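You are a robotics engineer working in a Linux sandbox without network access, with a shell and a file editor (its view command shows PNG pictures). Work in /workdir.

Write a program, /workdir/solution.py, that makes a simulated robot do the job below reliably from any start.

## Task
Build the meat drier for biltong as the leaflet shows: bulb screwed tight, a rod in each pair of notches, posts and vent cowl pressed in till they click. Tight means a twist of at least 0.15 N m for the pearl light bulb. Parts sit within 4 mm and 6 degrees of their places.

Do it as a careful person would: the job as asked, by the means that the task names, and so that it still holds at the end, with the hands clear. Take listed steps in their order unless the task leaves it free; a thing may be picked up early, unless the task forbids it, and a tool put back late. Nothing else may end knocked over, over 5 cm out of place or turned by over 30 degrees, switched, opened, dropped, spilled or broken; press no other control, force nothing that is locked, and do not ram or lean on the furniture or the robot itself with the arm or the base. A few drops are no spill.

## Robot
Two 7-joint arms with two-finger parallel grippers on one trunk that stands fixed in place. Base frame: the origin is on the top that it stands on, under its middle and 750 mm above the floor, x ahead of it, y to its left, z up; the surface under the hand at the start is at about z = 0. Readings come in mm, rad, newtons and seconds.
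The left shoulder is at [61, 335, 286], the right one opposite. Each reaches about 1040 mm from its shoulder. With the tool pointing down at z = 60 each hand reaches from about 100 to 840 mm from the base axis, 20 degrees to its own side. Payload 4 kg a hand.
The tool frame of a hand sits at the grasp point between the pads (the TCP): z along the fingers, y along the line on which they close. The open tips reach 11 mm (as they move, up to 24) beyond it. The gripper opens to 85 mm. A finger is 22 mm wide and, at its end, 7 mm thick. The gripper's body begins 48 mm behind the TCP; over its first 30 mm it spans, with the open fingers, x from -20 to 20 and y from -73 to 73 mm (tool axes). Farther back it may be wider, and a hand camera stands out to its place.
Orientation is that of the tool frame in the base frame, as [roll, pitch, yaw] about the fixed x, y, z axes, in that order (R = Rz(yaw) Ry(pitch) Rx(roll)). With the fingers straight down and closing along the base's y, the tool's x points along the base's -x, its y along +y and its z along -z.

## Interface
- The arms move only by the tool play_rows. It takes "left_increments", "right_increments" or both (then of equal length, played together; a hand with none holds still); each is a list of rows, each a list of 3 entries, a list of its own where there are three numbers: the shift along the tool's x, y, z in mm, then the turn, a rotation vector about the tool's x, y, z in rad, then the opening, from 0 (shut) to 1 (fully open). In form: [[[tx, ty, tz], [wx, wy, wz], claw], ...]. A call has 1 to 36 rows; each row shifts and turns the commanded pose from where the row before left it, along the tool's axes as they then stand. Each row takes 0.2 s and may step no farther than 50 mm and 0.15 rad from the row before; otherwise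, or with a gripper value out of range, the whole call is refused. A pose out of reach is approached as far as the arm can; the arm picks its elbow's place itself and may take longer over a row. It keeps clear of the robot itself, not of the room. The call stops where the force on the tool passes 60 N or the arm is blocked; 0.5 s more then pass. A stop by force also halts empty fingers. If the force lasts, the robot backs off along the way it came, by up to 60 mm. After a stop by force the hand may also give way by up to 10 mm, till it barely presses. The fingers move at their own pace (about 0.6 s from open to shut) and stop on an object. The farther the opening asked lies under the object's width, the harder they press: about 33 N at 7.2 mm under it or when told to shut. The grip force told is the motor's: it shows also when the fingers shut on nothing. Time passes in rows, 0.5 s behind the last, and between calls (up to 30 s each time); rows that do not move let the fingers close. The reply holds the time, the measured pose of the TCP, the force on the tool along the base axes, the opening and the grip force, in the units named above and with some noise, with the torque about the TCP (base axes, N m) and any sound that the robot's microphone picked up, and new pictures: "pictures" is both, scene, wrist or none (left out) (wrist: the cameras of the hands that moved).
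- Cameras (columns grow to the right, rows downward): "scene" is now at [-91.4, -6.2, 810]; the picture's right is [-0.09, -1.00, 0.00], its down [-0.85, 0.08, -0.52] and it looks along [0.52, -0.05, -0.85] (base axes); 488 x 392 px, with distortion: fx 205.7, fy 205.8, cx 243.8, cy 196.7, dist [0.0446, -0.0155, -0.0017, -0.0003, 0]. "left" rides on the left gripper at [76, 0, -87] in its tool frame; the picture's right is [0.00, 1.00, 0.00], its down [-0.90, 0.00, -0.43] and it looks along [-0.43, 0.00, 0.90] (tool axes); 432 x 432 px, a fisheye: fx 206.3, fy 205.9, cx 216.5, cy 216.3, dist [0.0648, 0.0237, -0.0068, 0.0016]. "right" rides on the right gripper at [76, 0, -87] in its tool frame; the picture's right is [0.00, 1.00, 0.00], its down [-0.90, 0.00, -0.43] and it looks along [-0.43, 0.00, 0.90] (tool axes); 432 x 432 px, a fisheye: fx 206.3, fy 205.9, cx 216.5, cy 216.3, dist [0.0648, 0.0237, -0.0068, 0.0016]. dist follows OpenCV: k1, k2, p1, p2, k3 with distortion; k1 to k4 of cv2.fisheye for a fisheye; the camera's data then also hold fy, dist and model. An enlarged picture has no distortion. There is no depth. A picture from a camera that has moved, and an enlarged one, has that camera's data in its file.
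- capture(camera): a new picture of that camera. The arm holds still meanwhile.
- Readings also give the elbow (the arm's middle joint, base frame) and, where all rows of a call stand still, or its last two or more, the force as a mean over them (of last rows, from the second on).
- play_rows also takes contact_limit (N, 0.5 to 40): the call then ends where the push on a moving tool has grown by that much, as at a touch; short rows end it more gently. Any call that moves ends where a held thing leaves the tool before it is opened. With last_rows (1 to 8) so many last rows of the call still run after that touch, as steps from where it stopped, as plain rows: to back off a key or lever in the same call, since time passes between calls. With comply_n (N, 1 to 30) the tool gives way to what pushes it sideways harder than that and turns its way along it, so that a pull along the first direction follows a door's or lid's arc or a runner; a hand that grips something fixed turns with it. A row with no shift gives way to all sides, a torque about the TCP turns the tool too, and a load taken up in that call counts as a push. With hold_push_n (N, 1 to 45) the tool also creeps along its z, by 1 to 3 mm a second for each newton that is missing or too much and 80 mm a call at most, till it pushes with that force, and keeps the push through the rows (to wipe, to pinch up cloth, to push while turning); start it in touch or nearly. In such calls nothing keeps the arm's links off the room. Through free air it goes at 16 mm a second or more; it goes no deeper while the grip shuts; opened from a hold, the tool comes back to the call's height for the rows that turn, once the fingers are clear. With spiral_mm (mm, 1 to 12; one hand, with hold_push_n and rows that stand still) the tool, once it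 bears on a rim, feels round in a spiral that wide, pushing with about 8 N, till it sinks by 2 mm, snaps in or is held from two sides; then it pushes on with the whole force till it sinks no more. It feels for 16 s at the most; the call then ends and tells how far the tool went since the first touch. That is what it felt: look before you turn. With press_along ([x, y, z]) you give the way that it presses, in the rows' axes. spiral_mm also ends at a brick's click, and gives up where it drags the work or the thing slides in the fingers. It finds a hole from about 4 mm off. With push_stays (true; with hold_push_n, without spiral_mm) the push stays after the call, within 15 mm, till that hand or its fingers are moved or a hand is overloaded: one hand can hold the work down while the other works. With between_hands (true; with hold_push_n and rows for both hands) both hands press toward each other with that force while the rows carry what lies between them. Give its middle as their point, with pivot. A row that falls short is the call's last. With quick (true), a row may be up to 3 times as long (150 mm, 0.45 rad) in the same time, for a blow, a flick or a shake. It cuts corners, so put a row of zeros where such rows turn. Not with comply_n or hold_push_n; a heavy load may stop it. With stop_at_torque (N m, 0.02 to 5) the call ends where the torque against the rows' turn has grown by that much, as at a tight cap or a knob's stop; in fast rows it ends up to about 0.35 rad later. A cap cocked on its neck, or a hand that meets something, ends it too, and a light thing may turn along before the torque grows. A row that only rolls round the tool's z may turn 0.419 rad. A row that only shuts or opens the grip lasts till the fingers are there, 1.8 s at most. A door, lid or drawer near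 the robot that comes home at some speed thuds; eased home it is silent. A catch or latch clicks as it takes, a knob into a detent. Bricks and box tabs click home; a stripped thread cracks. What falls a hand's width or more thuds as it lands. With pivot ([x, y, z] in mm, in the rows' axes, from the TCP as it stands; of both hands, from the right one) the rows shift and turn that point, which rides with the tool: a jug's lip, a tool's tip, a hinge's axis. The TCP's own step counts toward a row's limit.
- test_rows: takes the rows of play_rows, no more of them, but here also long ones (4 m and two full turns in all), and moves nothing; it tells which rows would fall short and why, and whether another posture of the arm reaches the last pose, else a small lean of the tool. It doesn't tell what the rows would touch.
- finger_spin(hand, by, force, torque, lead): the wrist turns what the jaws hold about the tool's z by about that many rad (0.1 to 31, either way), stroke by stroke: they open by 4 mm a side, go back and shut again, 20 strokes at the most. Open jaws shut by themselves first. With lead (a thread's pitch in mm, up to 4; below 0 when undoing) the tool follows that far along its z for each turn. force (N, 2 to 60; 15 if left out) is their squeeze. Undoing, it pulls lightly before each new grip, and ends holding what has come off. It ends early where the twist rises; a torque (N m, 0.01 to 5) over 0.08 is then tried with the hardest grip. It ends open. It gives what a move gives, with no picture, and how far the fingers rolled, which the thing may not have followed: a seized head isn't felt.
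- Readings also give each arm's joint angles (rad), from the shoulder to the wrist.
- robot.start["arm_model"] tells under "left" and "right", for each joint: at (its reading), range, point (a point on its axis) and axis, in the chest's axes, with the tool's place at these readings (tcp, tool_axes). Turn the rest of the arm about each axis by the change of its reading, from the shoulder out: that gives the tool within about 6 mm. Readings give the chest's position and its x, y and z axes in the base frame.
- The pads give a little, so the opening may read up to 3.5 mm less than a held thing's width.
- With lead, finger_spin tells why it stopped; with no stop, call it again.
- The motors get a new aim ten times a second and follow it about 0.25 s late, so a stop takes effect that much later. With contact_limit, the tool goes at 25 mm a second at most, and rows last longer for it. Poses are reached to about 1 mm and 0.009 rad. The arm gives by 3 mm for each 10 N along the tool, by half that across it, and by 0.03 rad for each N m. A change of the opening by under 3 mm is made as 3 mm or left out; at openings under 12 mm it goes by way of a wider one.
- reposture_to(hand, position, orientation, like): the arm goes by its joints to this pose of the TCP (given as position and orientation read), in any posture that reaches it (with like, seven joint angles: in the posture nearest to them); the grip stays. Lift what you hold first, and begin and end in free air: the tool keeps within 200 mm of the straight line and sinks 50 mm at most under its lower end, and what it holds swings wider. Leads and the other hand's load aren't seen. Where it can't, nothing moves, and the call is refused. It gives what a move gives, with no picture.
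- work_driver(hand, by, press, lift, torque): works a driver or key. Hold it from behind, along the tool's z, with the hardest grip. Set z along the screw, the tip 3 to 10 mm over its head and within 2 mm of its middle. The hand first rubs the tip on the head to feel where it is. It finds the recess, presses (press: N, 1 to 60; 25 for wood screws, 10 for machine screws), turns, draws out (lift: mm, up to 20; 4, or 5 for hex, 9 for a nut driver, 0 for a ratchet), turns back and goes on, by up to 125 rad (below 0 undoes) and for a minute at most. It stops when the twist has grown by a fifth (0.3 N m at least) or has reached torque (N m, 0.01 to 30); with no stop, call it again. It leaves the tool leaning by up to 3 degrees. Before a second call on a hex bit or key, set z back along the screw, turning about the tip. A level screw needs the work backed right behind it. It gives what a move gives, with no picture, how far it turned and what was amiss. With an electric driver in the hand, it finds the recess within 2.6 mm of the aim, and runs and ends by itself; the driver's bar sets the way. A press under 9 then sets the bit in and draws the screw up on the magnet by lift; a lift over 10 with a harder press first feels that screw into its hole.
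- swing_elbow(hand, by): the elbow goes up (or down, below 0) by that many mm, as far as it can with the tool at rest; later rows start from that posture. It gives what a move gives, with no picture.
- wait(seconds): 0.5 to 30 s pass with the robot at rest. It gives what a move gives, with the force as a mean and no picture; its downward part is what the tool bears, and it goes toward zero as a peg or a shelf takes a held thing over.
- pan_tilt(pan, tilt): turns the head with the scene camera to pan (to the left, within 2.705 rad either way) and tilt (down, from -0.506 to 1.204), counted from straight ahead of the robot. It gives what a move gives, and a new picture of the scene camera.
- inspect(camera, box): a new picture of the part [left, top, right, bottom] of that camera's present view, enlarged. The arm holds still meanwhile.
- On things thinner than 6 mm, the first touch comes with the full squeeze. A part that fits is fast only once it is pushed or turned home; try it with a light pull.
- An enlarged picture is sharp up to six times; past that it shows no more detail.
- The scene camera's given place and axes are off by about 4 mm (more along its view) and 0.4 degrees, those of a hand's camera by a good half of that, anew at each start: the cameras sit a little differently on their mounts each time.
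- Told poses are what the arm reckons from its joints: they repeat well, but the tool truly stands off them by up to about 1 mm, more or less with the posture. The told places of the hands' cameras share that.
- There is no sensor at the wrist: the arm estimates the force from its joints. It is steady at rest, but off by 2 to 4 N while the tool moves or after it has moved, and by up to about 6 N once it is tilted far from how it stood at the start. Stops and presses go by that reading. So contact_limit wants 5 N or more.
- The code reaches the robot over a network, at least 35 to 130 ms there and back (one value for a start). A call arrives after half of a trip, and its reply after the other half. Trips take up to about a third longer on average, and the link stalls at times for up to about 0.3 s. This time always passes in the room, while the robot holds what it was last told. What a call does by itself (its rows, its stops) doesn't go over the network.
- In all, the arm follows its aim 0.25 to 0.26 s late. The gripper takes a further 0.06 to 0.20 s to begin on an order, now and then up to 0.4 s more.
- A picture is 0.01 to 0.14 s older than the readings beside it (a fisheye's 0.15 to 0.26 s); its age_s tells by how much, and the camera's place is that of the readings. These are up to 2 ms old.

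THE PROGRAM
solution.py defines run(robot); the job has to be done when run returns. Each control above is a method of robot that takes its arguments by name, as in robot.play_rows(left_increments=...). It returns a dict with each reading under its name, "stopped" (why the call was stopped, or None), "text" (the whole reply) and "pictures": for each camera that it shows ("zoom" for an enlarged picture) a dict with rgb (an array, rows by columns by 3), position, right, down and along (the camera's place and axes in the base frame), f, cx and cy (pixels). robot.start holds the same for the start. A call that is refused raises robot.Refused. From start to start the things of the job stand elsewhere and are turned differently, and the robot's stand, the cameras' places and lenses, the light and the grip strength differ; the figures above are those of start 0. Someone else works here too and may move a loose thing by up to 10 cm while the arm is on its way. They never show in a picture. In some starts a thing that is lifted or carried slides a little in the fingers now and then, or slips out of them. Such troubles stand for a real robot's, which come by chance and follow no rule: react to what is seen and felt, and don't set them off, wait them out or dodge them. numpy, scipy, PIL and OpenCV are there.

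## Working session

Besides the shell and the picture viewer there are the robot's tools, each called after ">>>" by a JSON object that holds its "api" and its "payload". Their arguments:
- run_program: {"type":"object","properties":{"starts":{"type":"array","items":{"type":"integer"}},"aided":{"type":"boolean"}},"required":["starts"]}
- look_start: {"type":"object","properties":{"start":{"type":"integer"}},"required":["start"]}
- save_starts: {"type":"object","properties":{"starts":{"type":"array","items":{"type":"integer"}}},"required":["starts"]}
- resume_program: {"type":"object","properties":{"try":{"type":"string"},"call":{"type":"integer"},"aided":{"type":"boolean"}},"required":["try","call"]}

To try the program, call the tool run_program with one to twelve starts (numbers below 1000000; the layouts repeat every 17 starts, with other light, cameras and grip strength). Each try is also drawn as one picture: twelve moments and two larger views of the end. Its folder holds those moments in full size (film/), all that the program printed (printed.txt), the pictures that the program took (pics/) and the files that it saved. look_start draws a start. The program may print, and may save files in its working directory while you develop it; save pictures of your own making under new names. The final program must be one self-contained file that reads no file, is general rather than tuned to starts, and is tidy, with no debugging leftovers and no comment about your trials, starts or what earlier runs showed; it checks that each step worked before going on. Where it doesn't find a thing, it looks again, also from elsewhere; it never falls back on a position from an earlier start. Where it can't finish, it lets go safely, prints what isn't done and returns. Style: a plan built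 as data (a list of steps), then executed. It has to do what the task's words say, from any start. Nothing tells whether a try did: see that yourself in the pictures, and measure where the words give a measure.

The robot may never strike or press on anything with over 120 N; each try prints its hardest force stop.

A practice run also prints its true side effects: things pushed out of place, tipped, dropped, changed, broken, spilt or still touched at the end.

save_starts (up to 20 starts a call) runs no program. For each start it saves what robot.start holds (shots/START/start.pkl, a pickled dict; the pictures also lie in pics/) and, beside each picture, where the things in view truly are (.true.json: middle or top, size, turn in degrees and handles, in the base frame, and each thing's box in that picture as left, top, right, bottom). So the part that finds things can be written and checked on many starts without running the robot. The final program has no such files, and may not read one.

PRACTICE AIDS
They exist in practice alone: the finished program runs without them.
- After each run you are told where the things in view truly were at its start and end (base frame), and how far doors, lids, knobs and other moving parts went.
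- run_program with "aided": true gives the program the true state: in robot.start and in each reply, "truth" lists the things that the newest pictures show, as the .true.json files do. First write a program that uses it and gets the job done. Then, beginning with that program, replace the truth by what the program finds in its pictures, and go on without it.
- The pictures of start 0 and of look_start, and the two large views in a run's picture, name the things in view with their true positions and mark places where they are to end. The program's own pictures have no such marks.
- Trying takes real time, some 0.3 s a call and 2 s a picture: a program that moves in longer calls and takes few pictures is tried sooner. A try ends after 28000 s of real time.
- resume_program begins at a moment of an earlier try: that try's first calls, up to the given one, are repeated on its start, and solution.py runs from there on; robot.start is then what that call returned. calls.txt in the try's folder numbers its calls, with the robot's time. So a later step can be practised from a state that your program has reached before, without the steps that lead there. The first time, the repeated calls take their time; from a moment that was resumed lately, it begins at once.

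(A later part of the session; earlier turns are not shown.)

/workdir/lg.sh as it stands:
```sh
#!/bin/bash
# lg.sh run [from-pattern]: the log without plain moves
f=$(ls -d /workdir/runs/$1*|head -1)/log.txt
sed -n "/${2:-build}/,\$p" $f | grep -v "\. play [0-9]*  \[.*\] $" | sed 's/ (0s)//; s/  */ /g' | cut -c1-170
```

```bash
cd /workdir; grep "calibrate\|detect" runs/019_start2/log.txt; ./lg.sh 019
```

```text
  27   29.3  < detect base True [-3.2 65.2 37.5] z[0.0, -0.0, 1.0] h0.1 ERR[-3.7 -0.5 11.5] tilt0 (2s)
  35   50.4  < calibrate [1.07, 2.85, -0.94, -0.17, -0.03, -0.04] [ 0.3 65.8 40. ] z[0.0, 0.0, 1.0] h0.1 (0s)
  35   50.4  < detect leaflet True [-253.3  269.     1.1] z[0.0, -0.0, 1.0] h-3.1  (21s)
  35   50.4  < detect lid True [-255.1 -106.4   12.1] z[-0.01, -0.0, 1.0] h-193.3 ERR[ 1.1 -0.2 -0.4] tilt0 (3s)
  35   50.4  < detect guard True [-274.2  115.2   11.5] z[0.0, 0.0, 1.0] h-134.9 ERR[ 1.1  0.1 -0.5] tilt0 (2s)
  35   50.4  < detect cowl True [-363.7   74.4    9.9] z[0.15, -0.01, 0.99] h-3.9 ERR[-0.5 -0.6 -2.8] tilt0 (2s)
  35   50.4  < detect bulb True [-156.    88.5   35.1] z[0.96, -0.12, 0.24] h-7.0 ERR[ 2.  -0.3  0.2] tilt76 (2s)
  35   50.4  < detect ring True [-184.6  126.    11.7] z[-0.0, 0.0, 1.0] h-138.3  (1s)
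  39   89.1  < calibrate [1.1, 2.1, -1.73, -0.3, -0.05, -0.03] [ 0.3 65.7 40. ] z[-0.0, -0.0, 1.0] h0.1 (0s)
 39 89.1 > build ==================== 0 screw in the bulb real 73s
 43 93.2 < fit #45 BULB q0.65 [-156.3 88.4 35.5] z[0.96, -0.11, 0.24] h-12.5 ERR[ 1.7 -0.6 0.5] tilt76
 43 93.2 < choose [inf, 0.0, 0.0, 0.0]
screw in the bulb: the hand has no room at the bulb
 43 93.2 > recover 
 48 98.7 < fit #46 BULB q0.64 [-156.5 88.8 35.2] z[0.96, -0.11, 0.24] h-4.4 ERR[ 1.4 -0.1 0.2] tilt76
 48 98.7 < choose [inf, 0.0, 0.0, 0.0]
screw in the bulb: the hand has no room at the bulb
 48 98.7 > recover 
 53 104.4 < fit #47 BULB q0.67 [-156.3 88.7 35.6] z[0.96, -0.12, 0.25] h17.8 ERR[ 1.7 -0.2 0.5] tilt76
 53 104.4 < choose [8.8, 19.0, 11.0, 11.0]
 53 104.4 > pick 
 56 112.0 < fit #48 BULB q0.59 [-155.4 88.6 34.8] z[0.97, -0.12, 0.22] h-240.9 ERR[ 2.5 -0.3 0. ] tilt76
 60 117.8 . play 8 {'contact_limit': 10} [-154.9 89.7 41.9] w60.1 F [2, 2, 2] 
 61 118.9 > bring 
 64 120.2 < fit #49 BULB q0.31 [-156. 88.6 68.1] z[0.96, -0.12, 0.25] h-232.8 ERR[ 2. -0.3 1. ] tilt76
 64 120.2 < fit #50 BULB q0.15 [-162.3 86.7 56.1] z[-0.65, -0.08, -0.75] h-25.5 ERR[15.9 -2.7 1.5] tilt76
 64 120.2 < fit #51 BULB q0.04 [-152.9 85.2 37.1] z[0.96, -0.1, 0.25] h-241.7 ERR[ 5.1 -3.9 -30. ] tilt76
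 64 120.2 < check_grip grip [-0.1 -0.1 6.7] [ 1.9 -73.7 -2.1]
 67 123.5 < fit #52 BULB q0.32 [-65.7 65.4 105.7] z[0.96, -0.12, 0.25] h-234.3 ERR[1.8 0.6 0.6] tilt76
 67 123.5 < fit #53 BULB q0.04 [-71. 61.8 81.3] z[-0.56, -0.11, -0.82] h-20.5 ERR[ 15.5 -3.2 -10.5] tilt76
 67 123.5 < fit #54 BULB q0.10 [-91.1 79.1 116.3] z[0.49, -0.33, -0.81] h6.9 ERR[-17.8 16.9 24.4] tilt76
 67 123.5 < check_grip grip [-0.4 -0. 6.7] [ 1.4 -73.7 -1.5]
 70 127.9 < fit #55 BULB q0.33 [-45.4 64.7 125.6] z[0.02, -0.03, 1.0] h-186.9 ERR[ 0.6 -0.5 -0.9] tilt1
 70 127.9 < fit #56 BULB q0.36 [-37.9 63.1 118.9] z[-0.06, 0.05, 1.0] h-191.6 ERR[ 9.1 -3.1 -7.5] tilt1
 70 127.9 < fit #57 BULB q0.27 [-25.5 61.3 108.1] z[-0.55, 0.1, 0.83] h-196.6 ERR[ 27.6 -5.6 -16.2] tilt1
 70 127.9 < check_grip SLID grip [-1.8 0.7 9. ] [ 6.5 -76.3 -6.4]
 73 130.4 < fit #58 BULB q0.34 [-46.9 63.7 129.4] z[-0.01, 0.02, 1.0] h-192.3 ERR[ 0.9 0.6 -0.1] tilt2
 73 130.4 < fit #59 BULB q0.35 [-41.9 61.5 125. ] z[-0.15, -0.0, 0.99] h-194.3 ERR[ 7.7 -1.2 -4.4] tilt2
 73 130.4 < fit #60 BULB q0.34 [-36.6 58.5 120.2] z[-0.47, 0.17, 0.86] h-195.2 ERR[16.9 -6.4 -7.6] tilt2
 73 130.4 < check_grip grip [-0.8 -0. 7.4] [ 7.7 -74.9 -9.3]
 74 132.6 > insert 
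 76 132.6 < fit #61 BASE q0.18 [ 2.5 66.3 38.9] z[-0.0, -0.0, 1.0] h0.4 ERR[ 2. 0.7 12.9] tilt0
 77 132.6 < sight_in [1.74, 5.41, 7.86, -0.17, -0.08, 0.11]
 79 132.6 < fit #62 BULB q0.66 [ -3.3 65.8 124.4] z[-0.03, 0.04, 1.0] h-191.3 ERR[ 0.2 0.4 -0.1] tilt2
 79 132.6 < fit #63 BULB q0.67 [ -3.1 66.1 124.9] z[-0.02, 0.04, 1.0] h-190.6 ERR[0.2 0.7 0.4] tilt2
 79 132.6 < fit #64 BULB q0.35 [ 10.8 57.5 111. ] z[-0.27, 0.19, 0.94] h-190.0 ERR[ 17.3 -9.9 -12.8] tilt2
 79 132.6 < check_grip grip [-1.7 -0.1 6.8] [ 8.1 -73.3 -10.2] (1s)
 83 139.8 . play 8 {'contact_limit': 7} [ -5.4 68.9 106.1] w43.5 F [0, 4, 2] stopped in row 8 (right hand): the force on the tool changed by as much as was asked; the com
 83 139.8 < insert height 7.0 (1s)
 83 139.8 > release 
 89 147.6 < fit #65 BULB q0.66 [ 0.4 65.8 102.7] z[0.01, -0.02, 1.0] h-202.3 ERR[0.6 1.1 0.2] tilt0
 89 147.6 < fit #66 BASE q0.75 [ 0.2 66.3 39. ] z[-0.0, -0.0, 1.0] h0.2 ERR[ 0.5 1.4 13. ] tilt0
 89 147.6 < choose [0.0, 0.0, 10.0, 10.0]
 89 147.6 > pick 
 92 150.8 < fit #67 BULB q0.61 [ -0.2 65.8 103.1] z[0.0, 0.02, 1.0] h-209.8 ERR[0.1 0.7 0.6] tilt0
 94 154.8 . play 9 {'contact_limit': 10} [ 0.1 66.1 105.5] w60.1 F [1, 0, 2] 
 96 216.2 . fing 0 {'by': 20, 'force': 15, 'torque': 0.25, 'lead': 3.6} [ 0.1 66.2 100.1] w63.6 F [0, -1, 1] the twist at the wrist rose to the torque asked for fingers r
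 96 216.2 < screw True height 3.3
 96 216.2 > release 
 102 222.6 < fit #68 BULB q0.65 [ 0.3 65.2 96.8] z[-0.07, -0.09, 0.99] h18.8 ERR[1.4 1.4 1.3] tilt0
 102 222.6 < fit #69 BASE q0.84 [ 0.4 65.5 39.9] z[-0.0, -0.0, 1.0] h-0.2 ERR[ 0.7 0.5 13.9] tilt0
 102 222.6 < choose [0.0, 0.0, 2.0, 2.0]
 102 222.6 > pick 
 105 225.5 < fit #70 BULB q0.60 [ 0.6 65.8 95.7] z[0.02, 0.07, 1.0] h29.7 ERR[0.6 0.1 0.2] tilt0
 107 229.5 . play 9 {'contact_limit': 10} [ 0.8 66.9 97.9] w60.3 F [0, 1, 2] 
 109 242.4 . fing 0 {'by': 20, 'force': 15, 'torque': 0.25, 'lead': 3.6} [-0.4 66.3 98.5] w63.1 F [1, 1, 1] the twist at the wrist rose to the torque asked for fingers ro
 109 242.4 < screw True height 0.5
 109 242.4 > release 
 115 248.8 < fit #71 BULB q0.67 [ 0.1 65.6 96.9] z[-0.06, -0.08, 1.0] h22.3 ERR[1. 1.8 1.5] tilt0
 115 248.8 < fit #72 BASE q0.84 [-0.2 65.8 39.6] z[-0.0, -0.0, 1.0] h0.2 ERR[ 0.1 0.9 13.6] tilt0
 115 248.8 < choose [0.0, 0.0, 2.0, 2.0]
 115 248.8 > pick 
 118 251.7 < fit #73 BULB q0.64 [ 0.7 65.7 95.5] z[-0.06, -0.01, 1.0] h30.3 ERR[1.7 0.9 0. ] tilt0
 120 255.7 . play 9 {'contact_limit': 10} [ 0.8 65.5 97.1] w60.1 F [1, 0, 2] 
 122 269.2 . fing 0 {'by': 20, 'force': 15, 'torque': 0.25, 'lead': 3.6} [-0.5 66.5 98.1] w63.1 F [1, -1, 1] the twist at the wrist rose to the torque asked for fingers r
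 122 269.2 < screw True height 0.4
 122 269.2 > release 
 128 275.6 < fit #74 BULB q0.67 [ 0.5 66.3 95.8] z[-0.43, 0.03, 0.9] h28.9 ERR[ 6.2 -0.5 1.5] tilt0
 128 275.6 < fit #75 BASE q0.86 [ 0.5 66.5 38.7] z[-0.0, -0.0, 1.0] h-0.5 ERR[ 0.8 0.1 12.7] tilt0
 128 275.6 < choose [0.5, 0.0, 12.0, 0.0]
 128 275.6 > pick 
 131 279.6 < fit #76 BULB q0.57 [-0.5 66.4 96.8] z[-0.41, 0.04, 0.91] h-4.4 ERR[ 4.9 -0.4 2.4] tilt0
 134 284.6 . play 9 {'contact_limit': 10} [-1.4 66.3 98.5] w60.1 F [1, 1, 2] 
 135 286.7 > bring 
 136 287.8 > insert 
 138 287.8 < fit #77 BASE q0.20 [-0.8 61. 39. ] z[-0.0, -0.0, 1.0] h-0.7 ERR[-0.5 -3.9 -9. ] tilt0
 139 287.8 < sight_in [3.33, 5.68, 4.17, -0.18, -0.11, -0.09]
 141 287.8 < fit #78 BULB q0.45 [ 0. 65.1 117.9] z[-0.38, -0.08, 0.92] h4.2 ERR[5.1 1.2 1.4] tilt0
 141 287.8 < fit #79 BULB q0.45 [ -0.2 65.2 118. ] z[-0.27, -0.01, 0.96] h-5.0 ERR[3.5 0.4 0.9] tilt0
 141 287.8 < fit #80 BULB q0.47 [ -0.1 65.2 117.9] z[-0.49, 0.03, 0.87] h-0.9 ERR[ 6.3 -0.1 2. ] tilt0
 141 287.8 < check_grip SLID grip [-0.5 -0.4 3.9] [-6.5 1.3 -7.6] (1s)
 143 292.5 . play 9 {'contact_limit': 7} [ -0.7 67.7 116.7] w44.0 F [0, 1, -9] stopped in row 4 (right hand): the force on the tool changed by as much as was asked; the c
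 146 293.6 < fit #81 BASE q0.10 [-1.2 69.5 41.3] z[-0.0, -0.0, 1.0] h-1.4 ERR[ 3.3 10.2 -9.7] tilt8
 147 293.6 < sight_in [6.5, 15.41, 7.06, -0.58, -0.09, -1.69]
 149 293.6 < fit #82 BULB q0.45 [ 0.6 66.3 120.4] z[-0.02, -0.0, 1.0] h8.5 ERR[1.8 2.1 0.9] tilt8
 149 293.6 < fit #83 BULB q0.48 [ 2.3 65.8 116.5] z[-0.2, 0.06, 0.98] h1.0 ERR[ 5.8 0.9 -2.7] tilt8
 149 293.6 < fit #84 BULB q0.37 [ 6.6 64.6 107.5] z[-0.98, 0.11, 0.18] h16.0 ERR[19.9 -1. -1.7] tilt8
 149 293.6 < check_grip SLID grip [-1.1 -0.4 3.6] [ -6.6 0. -16.4] (1s)
 152 299.3 . play 9 {'contact_limit': 7} [ -1.3 68.4 113.5] w44.4 F [1, 1, -7] stopped in row 6 (right hand): the force on the tool changed by as much as was asked; the c
 155 300.4 < fit #85 BASE q0.14 [ 8.1 78.5 39.1] z[-0.0, -0.0, 1.0] h-3.3 ERR[ 11.9 18.5 -10.9] tilt8
 156 300.4 < sight_in [6.5, 15.41, 7.06, -0.58, -0.09, -1.69]
 158 300.4 < fit #86 BULB q0.45 [ 0.7 67.3 119.4] z[-0.01, 0.06, 1.0] h7.7 ERR[1. 1.6 1. ] tilt8
 158 300.4 < fit #87 BULB q0.40 [ 4.4 65. 109.8] z[0.24, -0.21, 0.95] h-1.7 ERR[ 1.7 2.7 -8. ] tilt8
 158 300.4 < fit #88 BULB q0.31 [ -2.5 70.3 105.8] z[0.18, -0.02, 0.98] h-4.9 ERR[ -4.5 5.6 -12.5] tilt8
 158 300.4 < check_grip SLID grip [-0.6 -0.1 4. ] [ -3.3 -1.2 -24.4] (1s)
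 161 306.6 . play 9 {'contact_limit': 7} [ 0.1 67.1 106.9] w44.4 F [1, -1, -7] stopped in row 9 (right hand): the force on the tool changed by as much as was asked; the c
 161 306.6 < insert height 8.7 (3s)
 162 318.6 . fing 0 {'by': 20, 'force': 15, 'torque': 0.25, 'lead': 3.6} [ 0.3 66.8 107.8] w64.4 F [0, -2, 1] the twist at the wrist rose to the torque asked for fingers 
 162 318.6 < screw True height 9.6
 162 318.6 > release 
 168 324.8 < fit #89 BULB q0.62 [ -1.7 64.9 103. ] z[-0.05, -0.08, 1.0] h-6.9 ERR[1.4 1.7 0.6] tilt3
 168 324.8 < fit #90 BASE q0.04 [13.1 59.3 37.8] z[-0.0, -0.0, 1.0] h-0.3 ERR[14. -2.1 4.8] tilt3
 168 324.8 < choose [0.0, 0.0, 22.0, 22.0]
 168 324.8 > pick 
 171 327.8 < fit #91 BULB q0.61 [ -1.7 64.6 102.5] z[0.02, 0.0, 1.0] h-30.5 ERR[0.5 0.4 0. ] tilt3
 173 331.8 . play 9 {'contact_limit': 10} [ -1.9 64.7 104.2] w60.3 F [1, -1, 2] 
 175 345.4 . fing 0 {'by': 20, 'force': 15, 'torque': 0.25, 'lead': 3.6} [ -0.7 64.9 104.8] w64.4 F [0, -1, 3] the twist at the wrist rose to the torque asked for fingers
 175 345.4 < screw True height 8.5
 175 345.4 > release 
 181 351.5 < fit #92 BULB q0.66 [ -2.2 65.3 102.8] z[0.03, -0.03, 1.0] h-33.1 ERR[-0.2 1.4 0.3] tilt3
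 181 351.5 < fit #93 BASE q0.05 [ 2. 71.1 38.6] z[-0.0, -0.0, 1.0] h-2.4 ERR[3. 9.7 5.6] tilt3
 181 351.5 < choose [0.0, 0.0, 22.0, 22.0]
 181 351.5 > pick 
 184 354.4 < fit #94 BULB q0.62 [ -2.1 64.9 102.5] z[0.05, 0.08, 1.0] h-30.6 ERR[-0.2 -0.3 0. ] tilt3
 187 359.4 . play 9 {'contact_limit': 10} [ -2.1 65.2 104.8] w60.3 F [0, 0, 1] 
 188 361.3 > release 
Stopped, because the bulb could not be built in. Not done: screw in the bulb; set the guard over the bulb
real 201s cpu 55s calls 190 pics 76
```

```bash
cd /workdir && ls && wc -l src/* && cat src/a_core.py
```

```text
__pycache__
dev.py
exp1.py
exp2.py
hooks.py
lg.sh
lib0.py
lib1.py
mk.py
mont.py
mounts.pkl
o1.txt
pics
runs
shots
show.py
solution.py
src
start0
t1.py
t2.py
t3.py
t4.py
t5.py
t6.py
t7.py
tools.py
v
v1.py
v2.py
  279 src/a_core.py
  350 src/b_shapes.py
  118 src/c_kinds.py
  103 src/d_relief.py
   49 src/e_mover.py
  216 src/f_seeker.py
  260 src/g_builder.py
   28 src/h_plan.py
 1403 total
"""Builds the biltong drier with the right arm. Lengths are in mm, angles in degrees, poses are 4 x 4 matrices."""
import itertools
from dataclasses import dataclass, field
from functools import cache

import cv2
import numpy as np
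from scipy import ndimage, sparse
from scipy.sparse.csgraph import dijkstra
from scipy.spatial.transform import Rotation

X, Y, Z = np.eye(3)


class Trouble(Exception):
    """Something did not go as planned; the step is tried anew from what is seen."""


class Lost(Exception):
    """The job can't go on."""


# ---------------------------------------------------------------- geometry

def unit(v):
    return v / np.maximum(np.linalg.norm(v, axis=-1, keepdims=True), 1e-9)


def frame(position=(0, 0, 0), rotation=np.eye(3)):
    pose = np.eye(4)
    pose[:3, :3], pose[:3, 3] = rotation, position
    return pose


def shift(x=0., y=0., z=0.):
    return frame((x, y, z))


def turn(vector):
    """The turn about a vector by its length in degrees."""
    return frame(rotation=Rotation.from_rotvec(np.radians(vector)).as_matrix())


def inverse(pose):
    return frame(-pose[:3, :3].T @ pose[:3, 3], pose[:3, :3].T)


def apply(pose, points):
    return np.asarray(points) @ pose[:3, :3].T + pose[:3, 3]


def turn_of(pose):
    return np.degrees(Rotation.from_matrix(pose[:3, :3]).as_rotvec())


def nudged(pose, by):
    """The pose shifted by by[:3] and turned by by[3:], both in its own axes."""
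    return pose @ frame(by[:3], turn(by[3:])[:3, :3])


def moved(pose, by):
    return frame(pose[:3, 3] + by, pose[:3, :3])


def angle(a, b):
    return np.degrees(np.arccos(np.clip(unit(a) @ unit(b), -1, 1)))


def swing(a, b):
    """The shortest turn from direction a to direction b, as a vector."""
    return unit(np.cross(a, b)) * angle(a, b)


def heading(pose):
    return np.degrees(np.arctan2(pose[1, 0], pose[0, 0]))


def upright(position, yaw=0.):
    return moved(turn(Z * yaw), position)


def hand_pose(position, yaw, lean=(0, 0, 0)):
    """Fingers down, turned by yaw about the vertical and then leant by a level turn."""
    return moved(turn(lean) @ turn(Z * yaw) @ turn(Y * 180), position)


def spread(low, high, step):
    """Evenly spaced values from low to high, no more than a step apart."""
    return np.linspace(low, high, int(np.ceil((high - low) / step)) + 1)


def lattice(*axes):
    return np.stack(np.meshgrid(*axes, indexing='ij'), -1).reshape(-1, len(axes)).astype(float)


# ---------------------------------------------------------------- pictures

class Picture:
    """A picture and its camera. mount corrects the camera's told pose; boxes are what may hide things in it."""

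    def __init__(self, data, mount=np.zeros(6), arm_boxes=()):
        self.data, self.mount = data, mount
        self.arm_boxes = self.boxes = list(arm_boxes)
        self.rgb = data['rgb'].astype(np.float32)
        axes = Rotation.from_matrix(np.column_stack([data['right'], data['down'], data['along']]))
        self.told = frame(data['position'], axes.as_matrix())
        self.size = np.array(self.rgb.shape[1::-1])
        self.tones = np.sqrt(self.rgb + 8)
        self.maps = {}

    @property
    def pose(self):
        return nudged(self.told, self.mount)

    @property
    def eye(self):
        return self.pose[:3, 3]

    def project(self, points):
        return self.pixels(apply(inverse(self.pose), points))

    def pixels(self, points):
        """The pixels of points that are given in the camera's own axes."""
        data, k = self.data, self.data.get('dist')
        x, y, z = np.moveaxis(points, -1, 0)
        if data.get('model') == 'fisheye':
            r = np.hypot(x, y) + 1e-9
            t = np.minimum(np.arctan2(r, z), 1.5)
            scale = t * (1 + t * t * (k[0] + t * t * (k[1] + t * t * (k[2] + t * t * k[3])))) / r
            a, b = x * scale, y * scale
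        else:
            z = np.maximum(z, 1e-3)
            a, b = np.clip(x / z, -2, 2), np.clip(y / z, -2, 2)
            if k is not None:
                r = a * a + b * b
                scale = 1 + r * (k[0] + r * (k[1] + r * k[4]))
                a, b = (a * scale + 2 * k[2] * a * b + k[3] * (r + 2 * a * a),
                        b * scale + 2 * k[3] * a * b + k[2] * (r + 2 * b * b))
        return np.stack([data['f'] * a + data['cx'], data.get('fy', data['f']) * b + data['cy']], -1)

    def shows(self, points):
        """Which points lie inside the picture and behind none of the boxes."""
        local = apply(inverse(self.pose), points)
        pixels = self.pixels(local)
        seen = (local[:, 2] > 5) & np.all((pixels > 3) & (pixels < self.size - 4), axis=1)
        if self.data.get('model') == 'fisheye':
            seen &= np.linalg.norm(pixels - self.size / 2, axis=1) < .53 * self.size[0]
        if self.boxes:
            poses, halves = (np.array(column) for column in zip(*self.boxes))
            start = (self.eye - poses[:, None, :3, 3]) @ poses[:, :3, :3]
            rays = (points - self.eye) @ poses[:, :3, :3] + 1e-9
            ends = (-halves[:, None] - start) / rays, (halves[:, None] - start) / rays
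            enter, leave = np.minimum(*ends).max(2), np.maximum(*ends).min(2)
            seen &= ~((enter < leave) & (enter > 0) & (enter < 1)).any(0)
        return seen

    def scale(self, point):
        """Pixels per mm at a point."""
        steps = self.project(point + np.eye(3)) - self.project(point)
        return np.linalg.det(steps.T @ steps) ** .25

    def edges(self, blur):
        """For each pixel, how clearly an edge runs there; the phase is twice the angle of its normal."""
        level = round(2 * np.log2(np.clip(blur / .7, 1, 32)))
        if level not in self.maps:
            blur = .7 * 2 ** (level / 2)
            fine = max(.7, blur / 2.5)
            smooth = cv2.GaussianBlur(self.tones, (0, 0), fine)
            slope = (cv2.Scharr(smooth, -1, 1, 0) + 1j * cv2.Scharr(smooth, -1, 0, 1)) * (fine / 32)
            doubled = (slope ** 2).sum(2) / ((abs(slope) ** 2).sum(2) + .15 ** 2)
            doubled = cv2.GaussianBlur(np.dstack([doubled.real, doubled.imag]), (0, 0), blur * .8)
            self.maps[level] = doubled[..., 0] + 1j * doubled[..., 1]
        return self.maps[level]

    def likeness(self, colour):
        """For each pixel, how well it matches one of COLOURS, from 0 to 1."""
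        if colour not in self.maps:
            smooth = cv2.GaussianBlur(self.rgb, (0, 0), 1) + 4
            self.maps[colour] = np.clip(COLOURS[colour](*np.moveaxis(smooth, 2, 0)), 0, 1)
        return self.maps[colour]

    def at(self, image, pixels):
        column, row = np.moveaxis(np.clip(np.rint(pixels), 0, self.size - 1).astype(int), -1, 0)
        return image[row, column]


COLOURS = {
    'wood': lambda r, g, b: (r / b - 1.2) * 4,
    'brown': lambda r, g, b: np.minimum((r / g - 1.2) * 5, (150 - g) / 50),
    'red': lambda r, g, b: np.minimum((r / g - 1.45) * 3, (b / g - .7) * 8),
    'pale': lambda r, g, b: np.minimum((.33 - abs(np.log(r / b) - .08)) * 8, (g - 45) / 50),
    'grey': lambda r, g, b: (.4 - abs(np.log(r / b))) * 6,
}


# ---------------------------------------------------------------- the arm

class Arm:
    """One arm. It keeps the commanded pose (aim) beside the measured one (pose), and what the replies said."""

    def __init__(self, robot, side):
        self.robot, self.side, self.said = robot, side, ''
        self.read(robot.start)
        self.aim, self.opening, self.short = self.pose, min(self.width, 85), 0
        joints = np.array(robot.start['arm_model'][side]['point'])
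        self.shoulder = robot.start['chest position'] + joints[1] @ np.array(robot.start['chest axes'])
        self.upper_arm, self.forearm = np.linalg.norm(joints[[3, 5]] - joints[[1, 3]], axis=1)
        self.hand_length = np.linalg.norm(robot.start['arm_model'][side]['tcp'] - joints[5])

    def read(self, reply):
        self.reply, self.said = reply, self.said + reply['text']
        axes = Rotation.from_euler('xyz', reply[self.side + '_orientation']).as_matrix()
        self.pose = frame(reply[self.side + '_position'], axes)
        self.width = reply[self.side + '_grip_width']

    def call(self, control, **arguments):
        """Runs a control that moves this arm by itself, and takes up the pose where it ends."""
        self.read(getattr(self.robot, control)(hand=self.side, **arguments))
        self.aim = self.pose

    def reposture(self, pose, joints):
        self.call('reposture_to', position=pose[:3, 3].tolist(), like=list(joints),
                  orientation=Rotation.from_matrix(pose[:3, :3]).as_euler('xyz').tolist())

    def wrist(self, pose):
        return pose[:3, 3] - self.hand_length * pose[:3, 2]

    def bearing(self, point):
        x, y, _ = point - self.shoulder
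        return np.degrees(np.arctan2(y, x))

    def split(self, pose):
        """The yaw and lean of a hand pose; the yaw lies within the one turn that the wrist can make."""
        lean = swing(-Z, pose[:3, 2])
        lowest = self.bearing(self.wrist(pose)) - 345
        return (heading(turn(-lean) @ pose) - 180 - lowest) % 360 + lowest, lean

    def elbow(self, pose):
        """Where the elbow is at a hand pose if it is kept up."""
        span = self.wrist(pose) - self.shoulder
        length = np.linalg.norm(span)
        along = min((self.upper_arm ** 2 - self.forearm ** 2 + length ** 2) / (2 * length), self.upper_arm)
        up = unit(Z - unit(span) * unit(span)[2])
        return self.shoulder + along * unit(span) + np.sqrt(self.upper_arm ** 2 - along ** 2) * up

    def spans(self, wrists):
        distance = np.linalg.norm(wrists - self.shoulder, axis=-1)
        return (distance > 300) & (distance < self.upper_arm + self.forearm - 15)

    def reaches(self, pose):
        wrist = self.wrist(pose)
        return (self.spans(wrist) and 15 < angle(wrist - self.elbow(pose), pose[:3, 2]) < 109
                and -310 < self.split(pose)[0] - self.bearing(wrist) < -20)

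    def between(self, start, end, step, arc):
        """The poses on the straight way from start to end, at most a step and an arc apart."""
        (yaw0, lean0), (yaw1, lean1) = self.split(start), self.split(end)
        way = end[:3, 3] - start[:3, 3]
        count = max(np.linalg.norm(way) / step, (abs(yaw1 - yaw0) + np.linalg.norm(lean1 - lean0)) / arc, 1)
        return [hand_pose(start[:3, 3] + way * t, yaw0 + (yaw1 - yaw0) * t, lean0 + (lean1 - lean0) * t)
                for t in spread(0, 1, 1 / count)[1:]]

    def go(self, *goals, step=35, arc=7, opening=None, rest=0, **options):
        """Moves through the goals and rests for some rows; returns why the move was stopped, if it was."""
        self.opening = self.opening if opening is None else opening
        poses = [self.aim]
        for goal in goals:
            poses += self.between(poses[-1], goal, step, arc)
        poses += [poses[-1]] * rest
        steps = [inverse(a) @ b for a, b in zip(poses, poses[1:])]
        rows = [[s[:3, 3].tolist(), np.radians(turn_of(s)).tolist(), self.opening / 85] for s in steps]
        for first in range(0, len(rows), 36):
            self.read(self.robot.play_rows(**{self.side + '_increments': rows[first:first + 36]}, **options))
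            if self.reply['stopped']:
                break
        lag = inverse(self.pose) @ poses[-1]
        self.aim = nudged(self.pose, np.r_[np.clip(lag[:3, 3], -.8, .8), np.clip(turn_of(lag), -.4, .4)])
        self.short = np.linalg.norm(lag[:3, 3])
        return self.reply['stopped']
```

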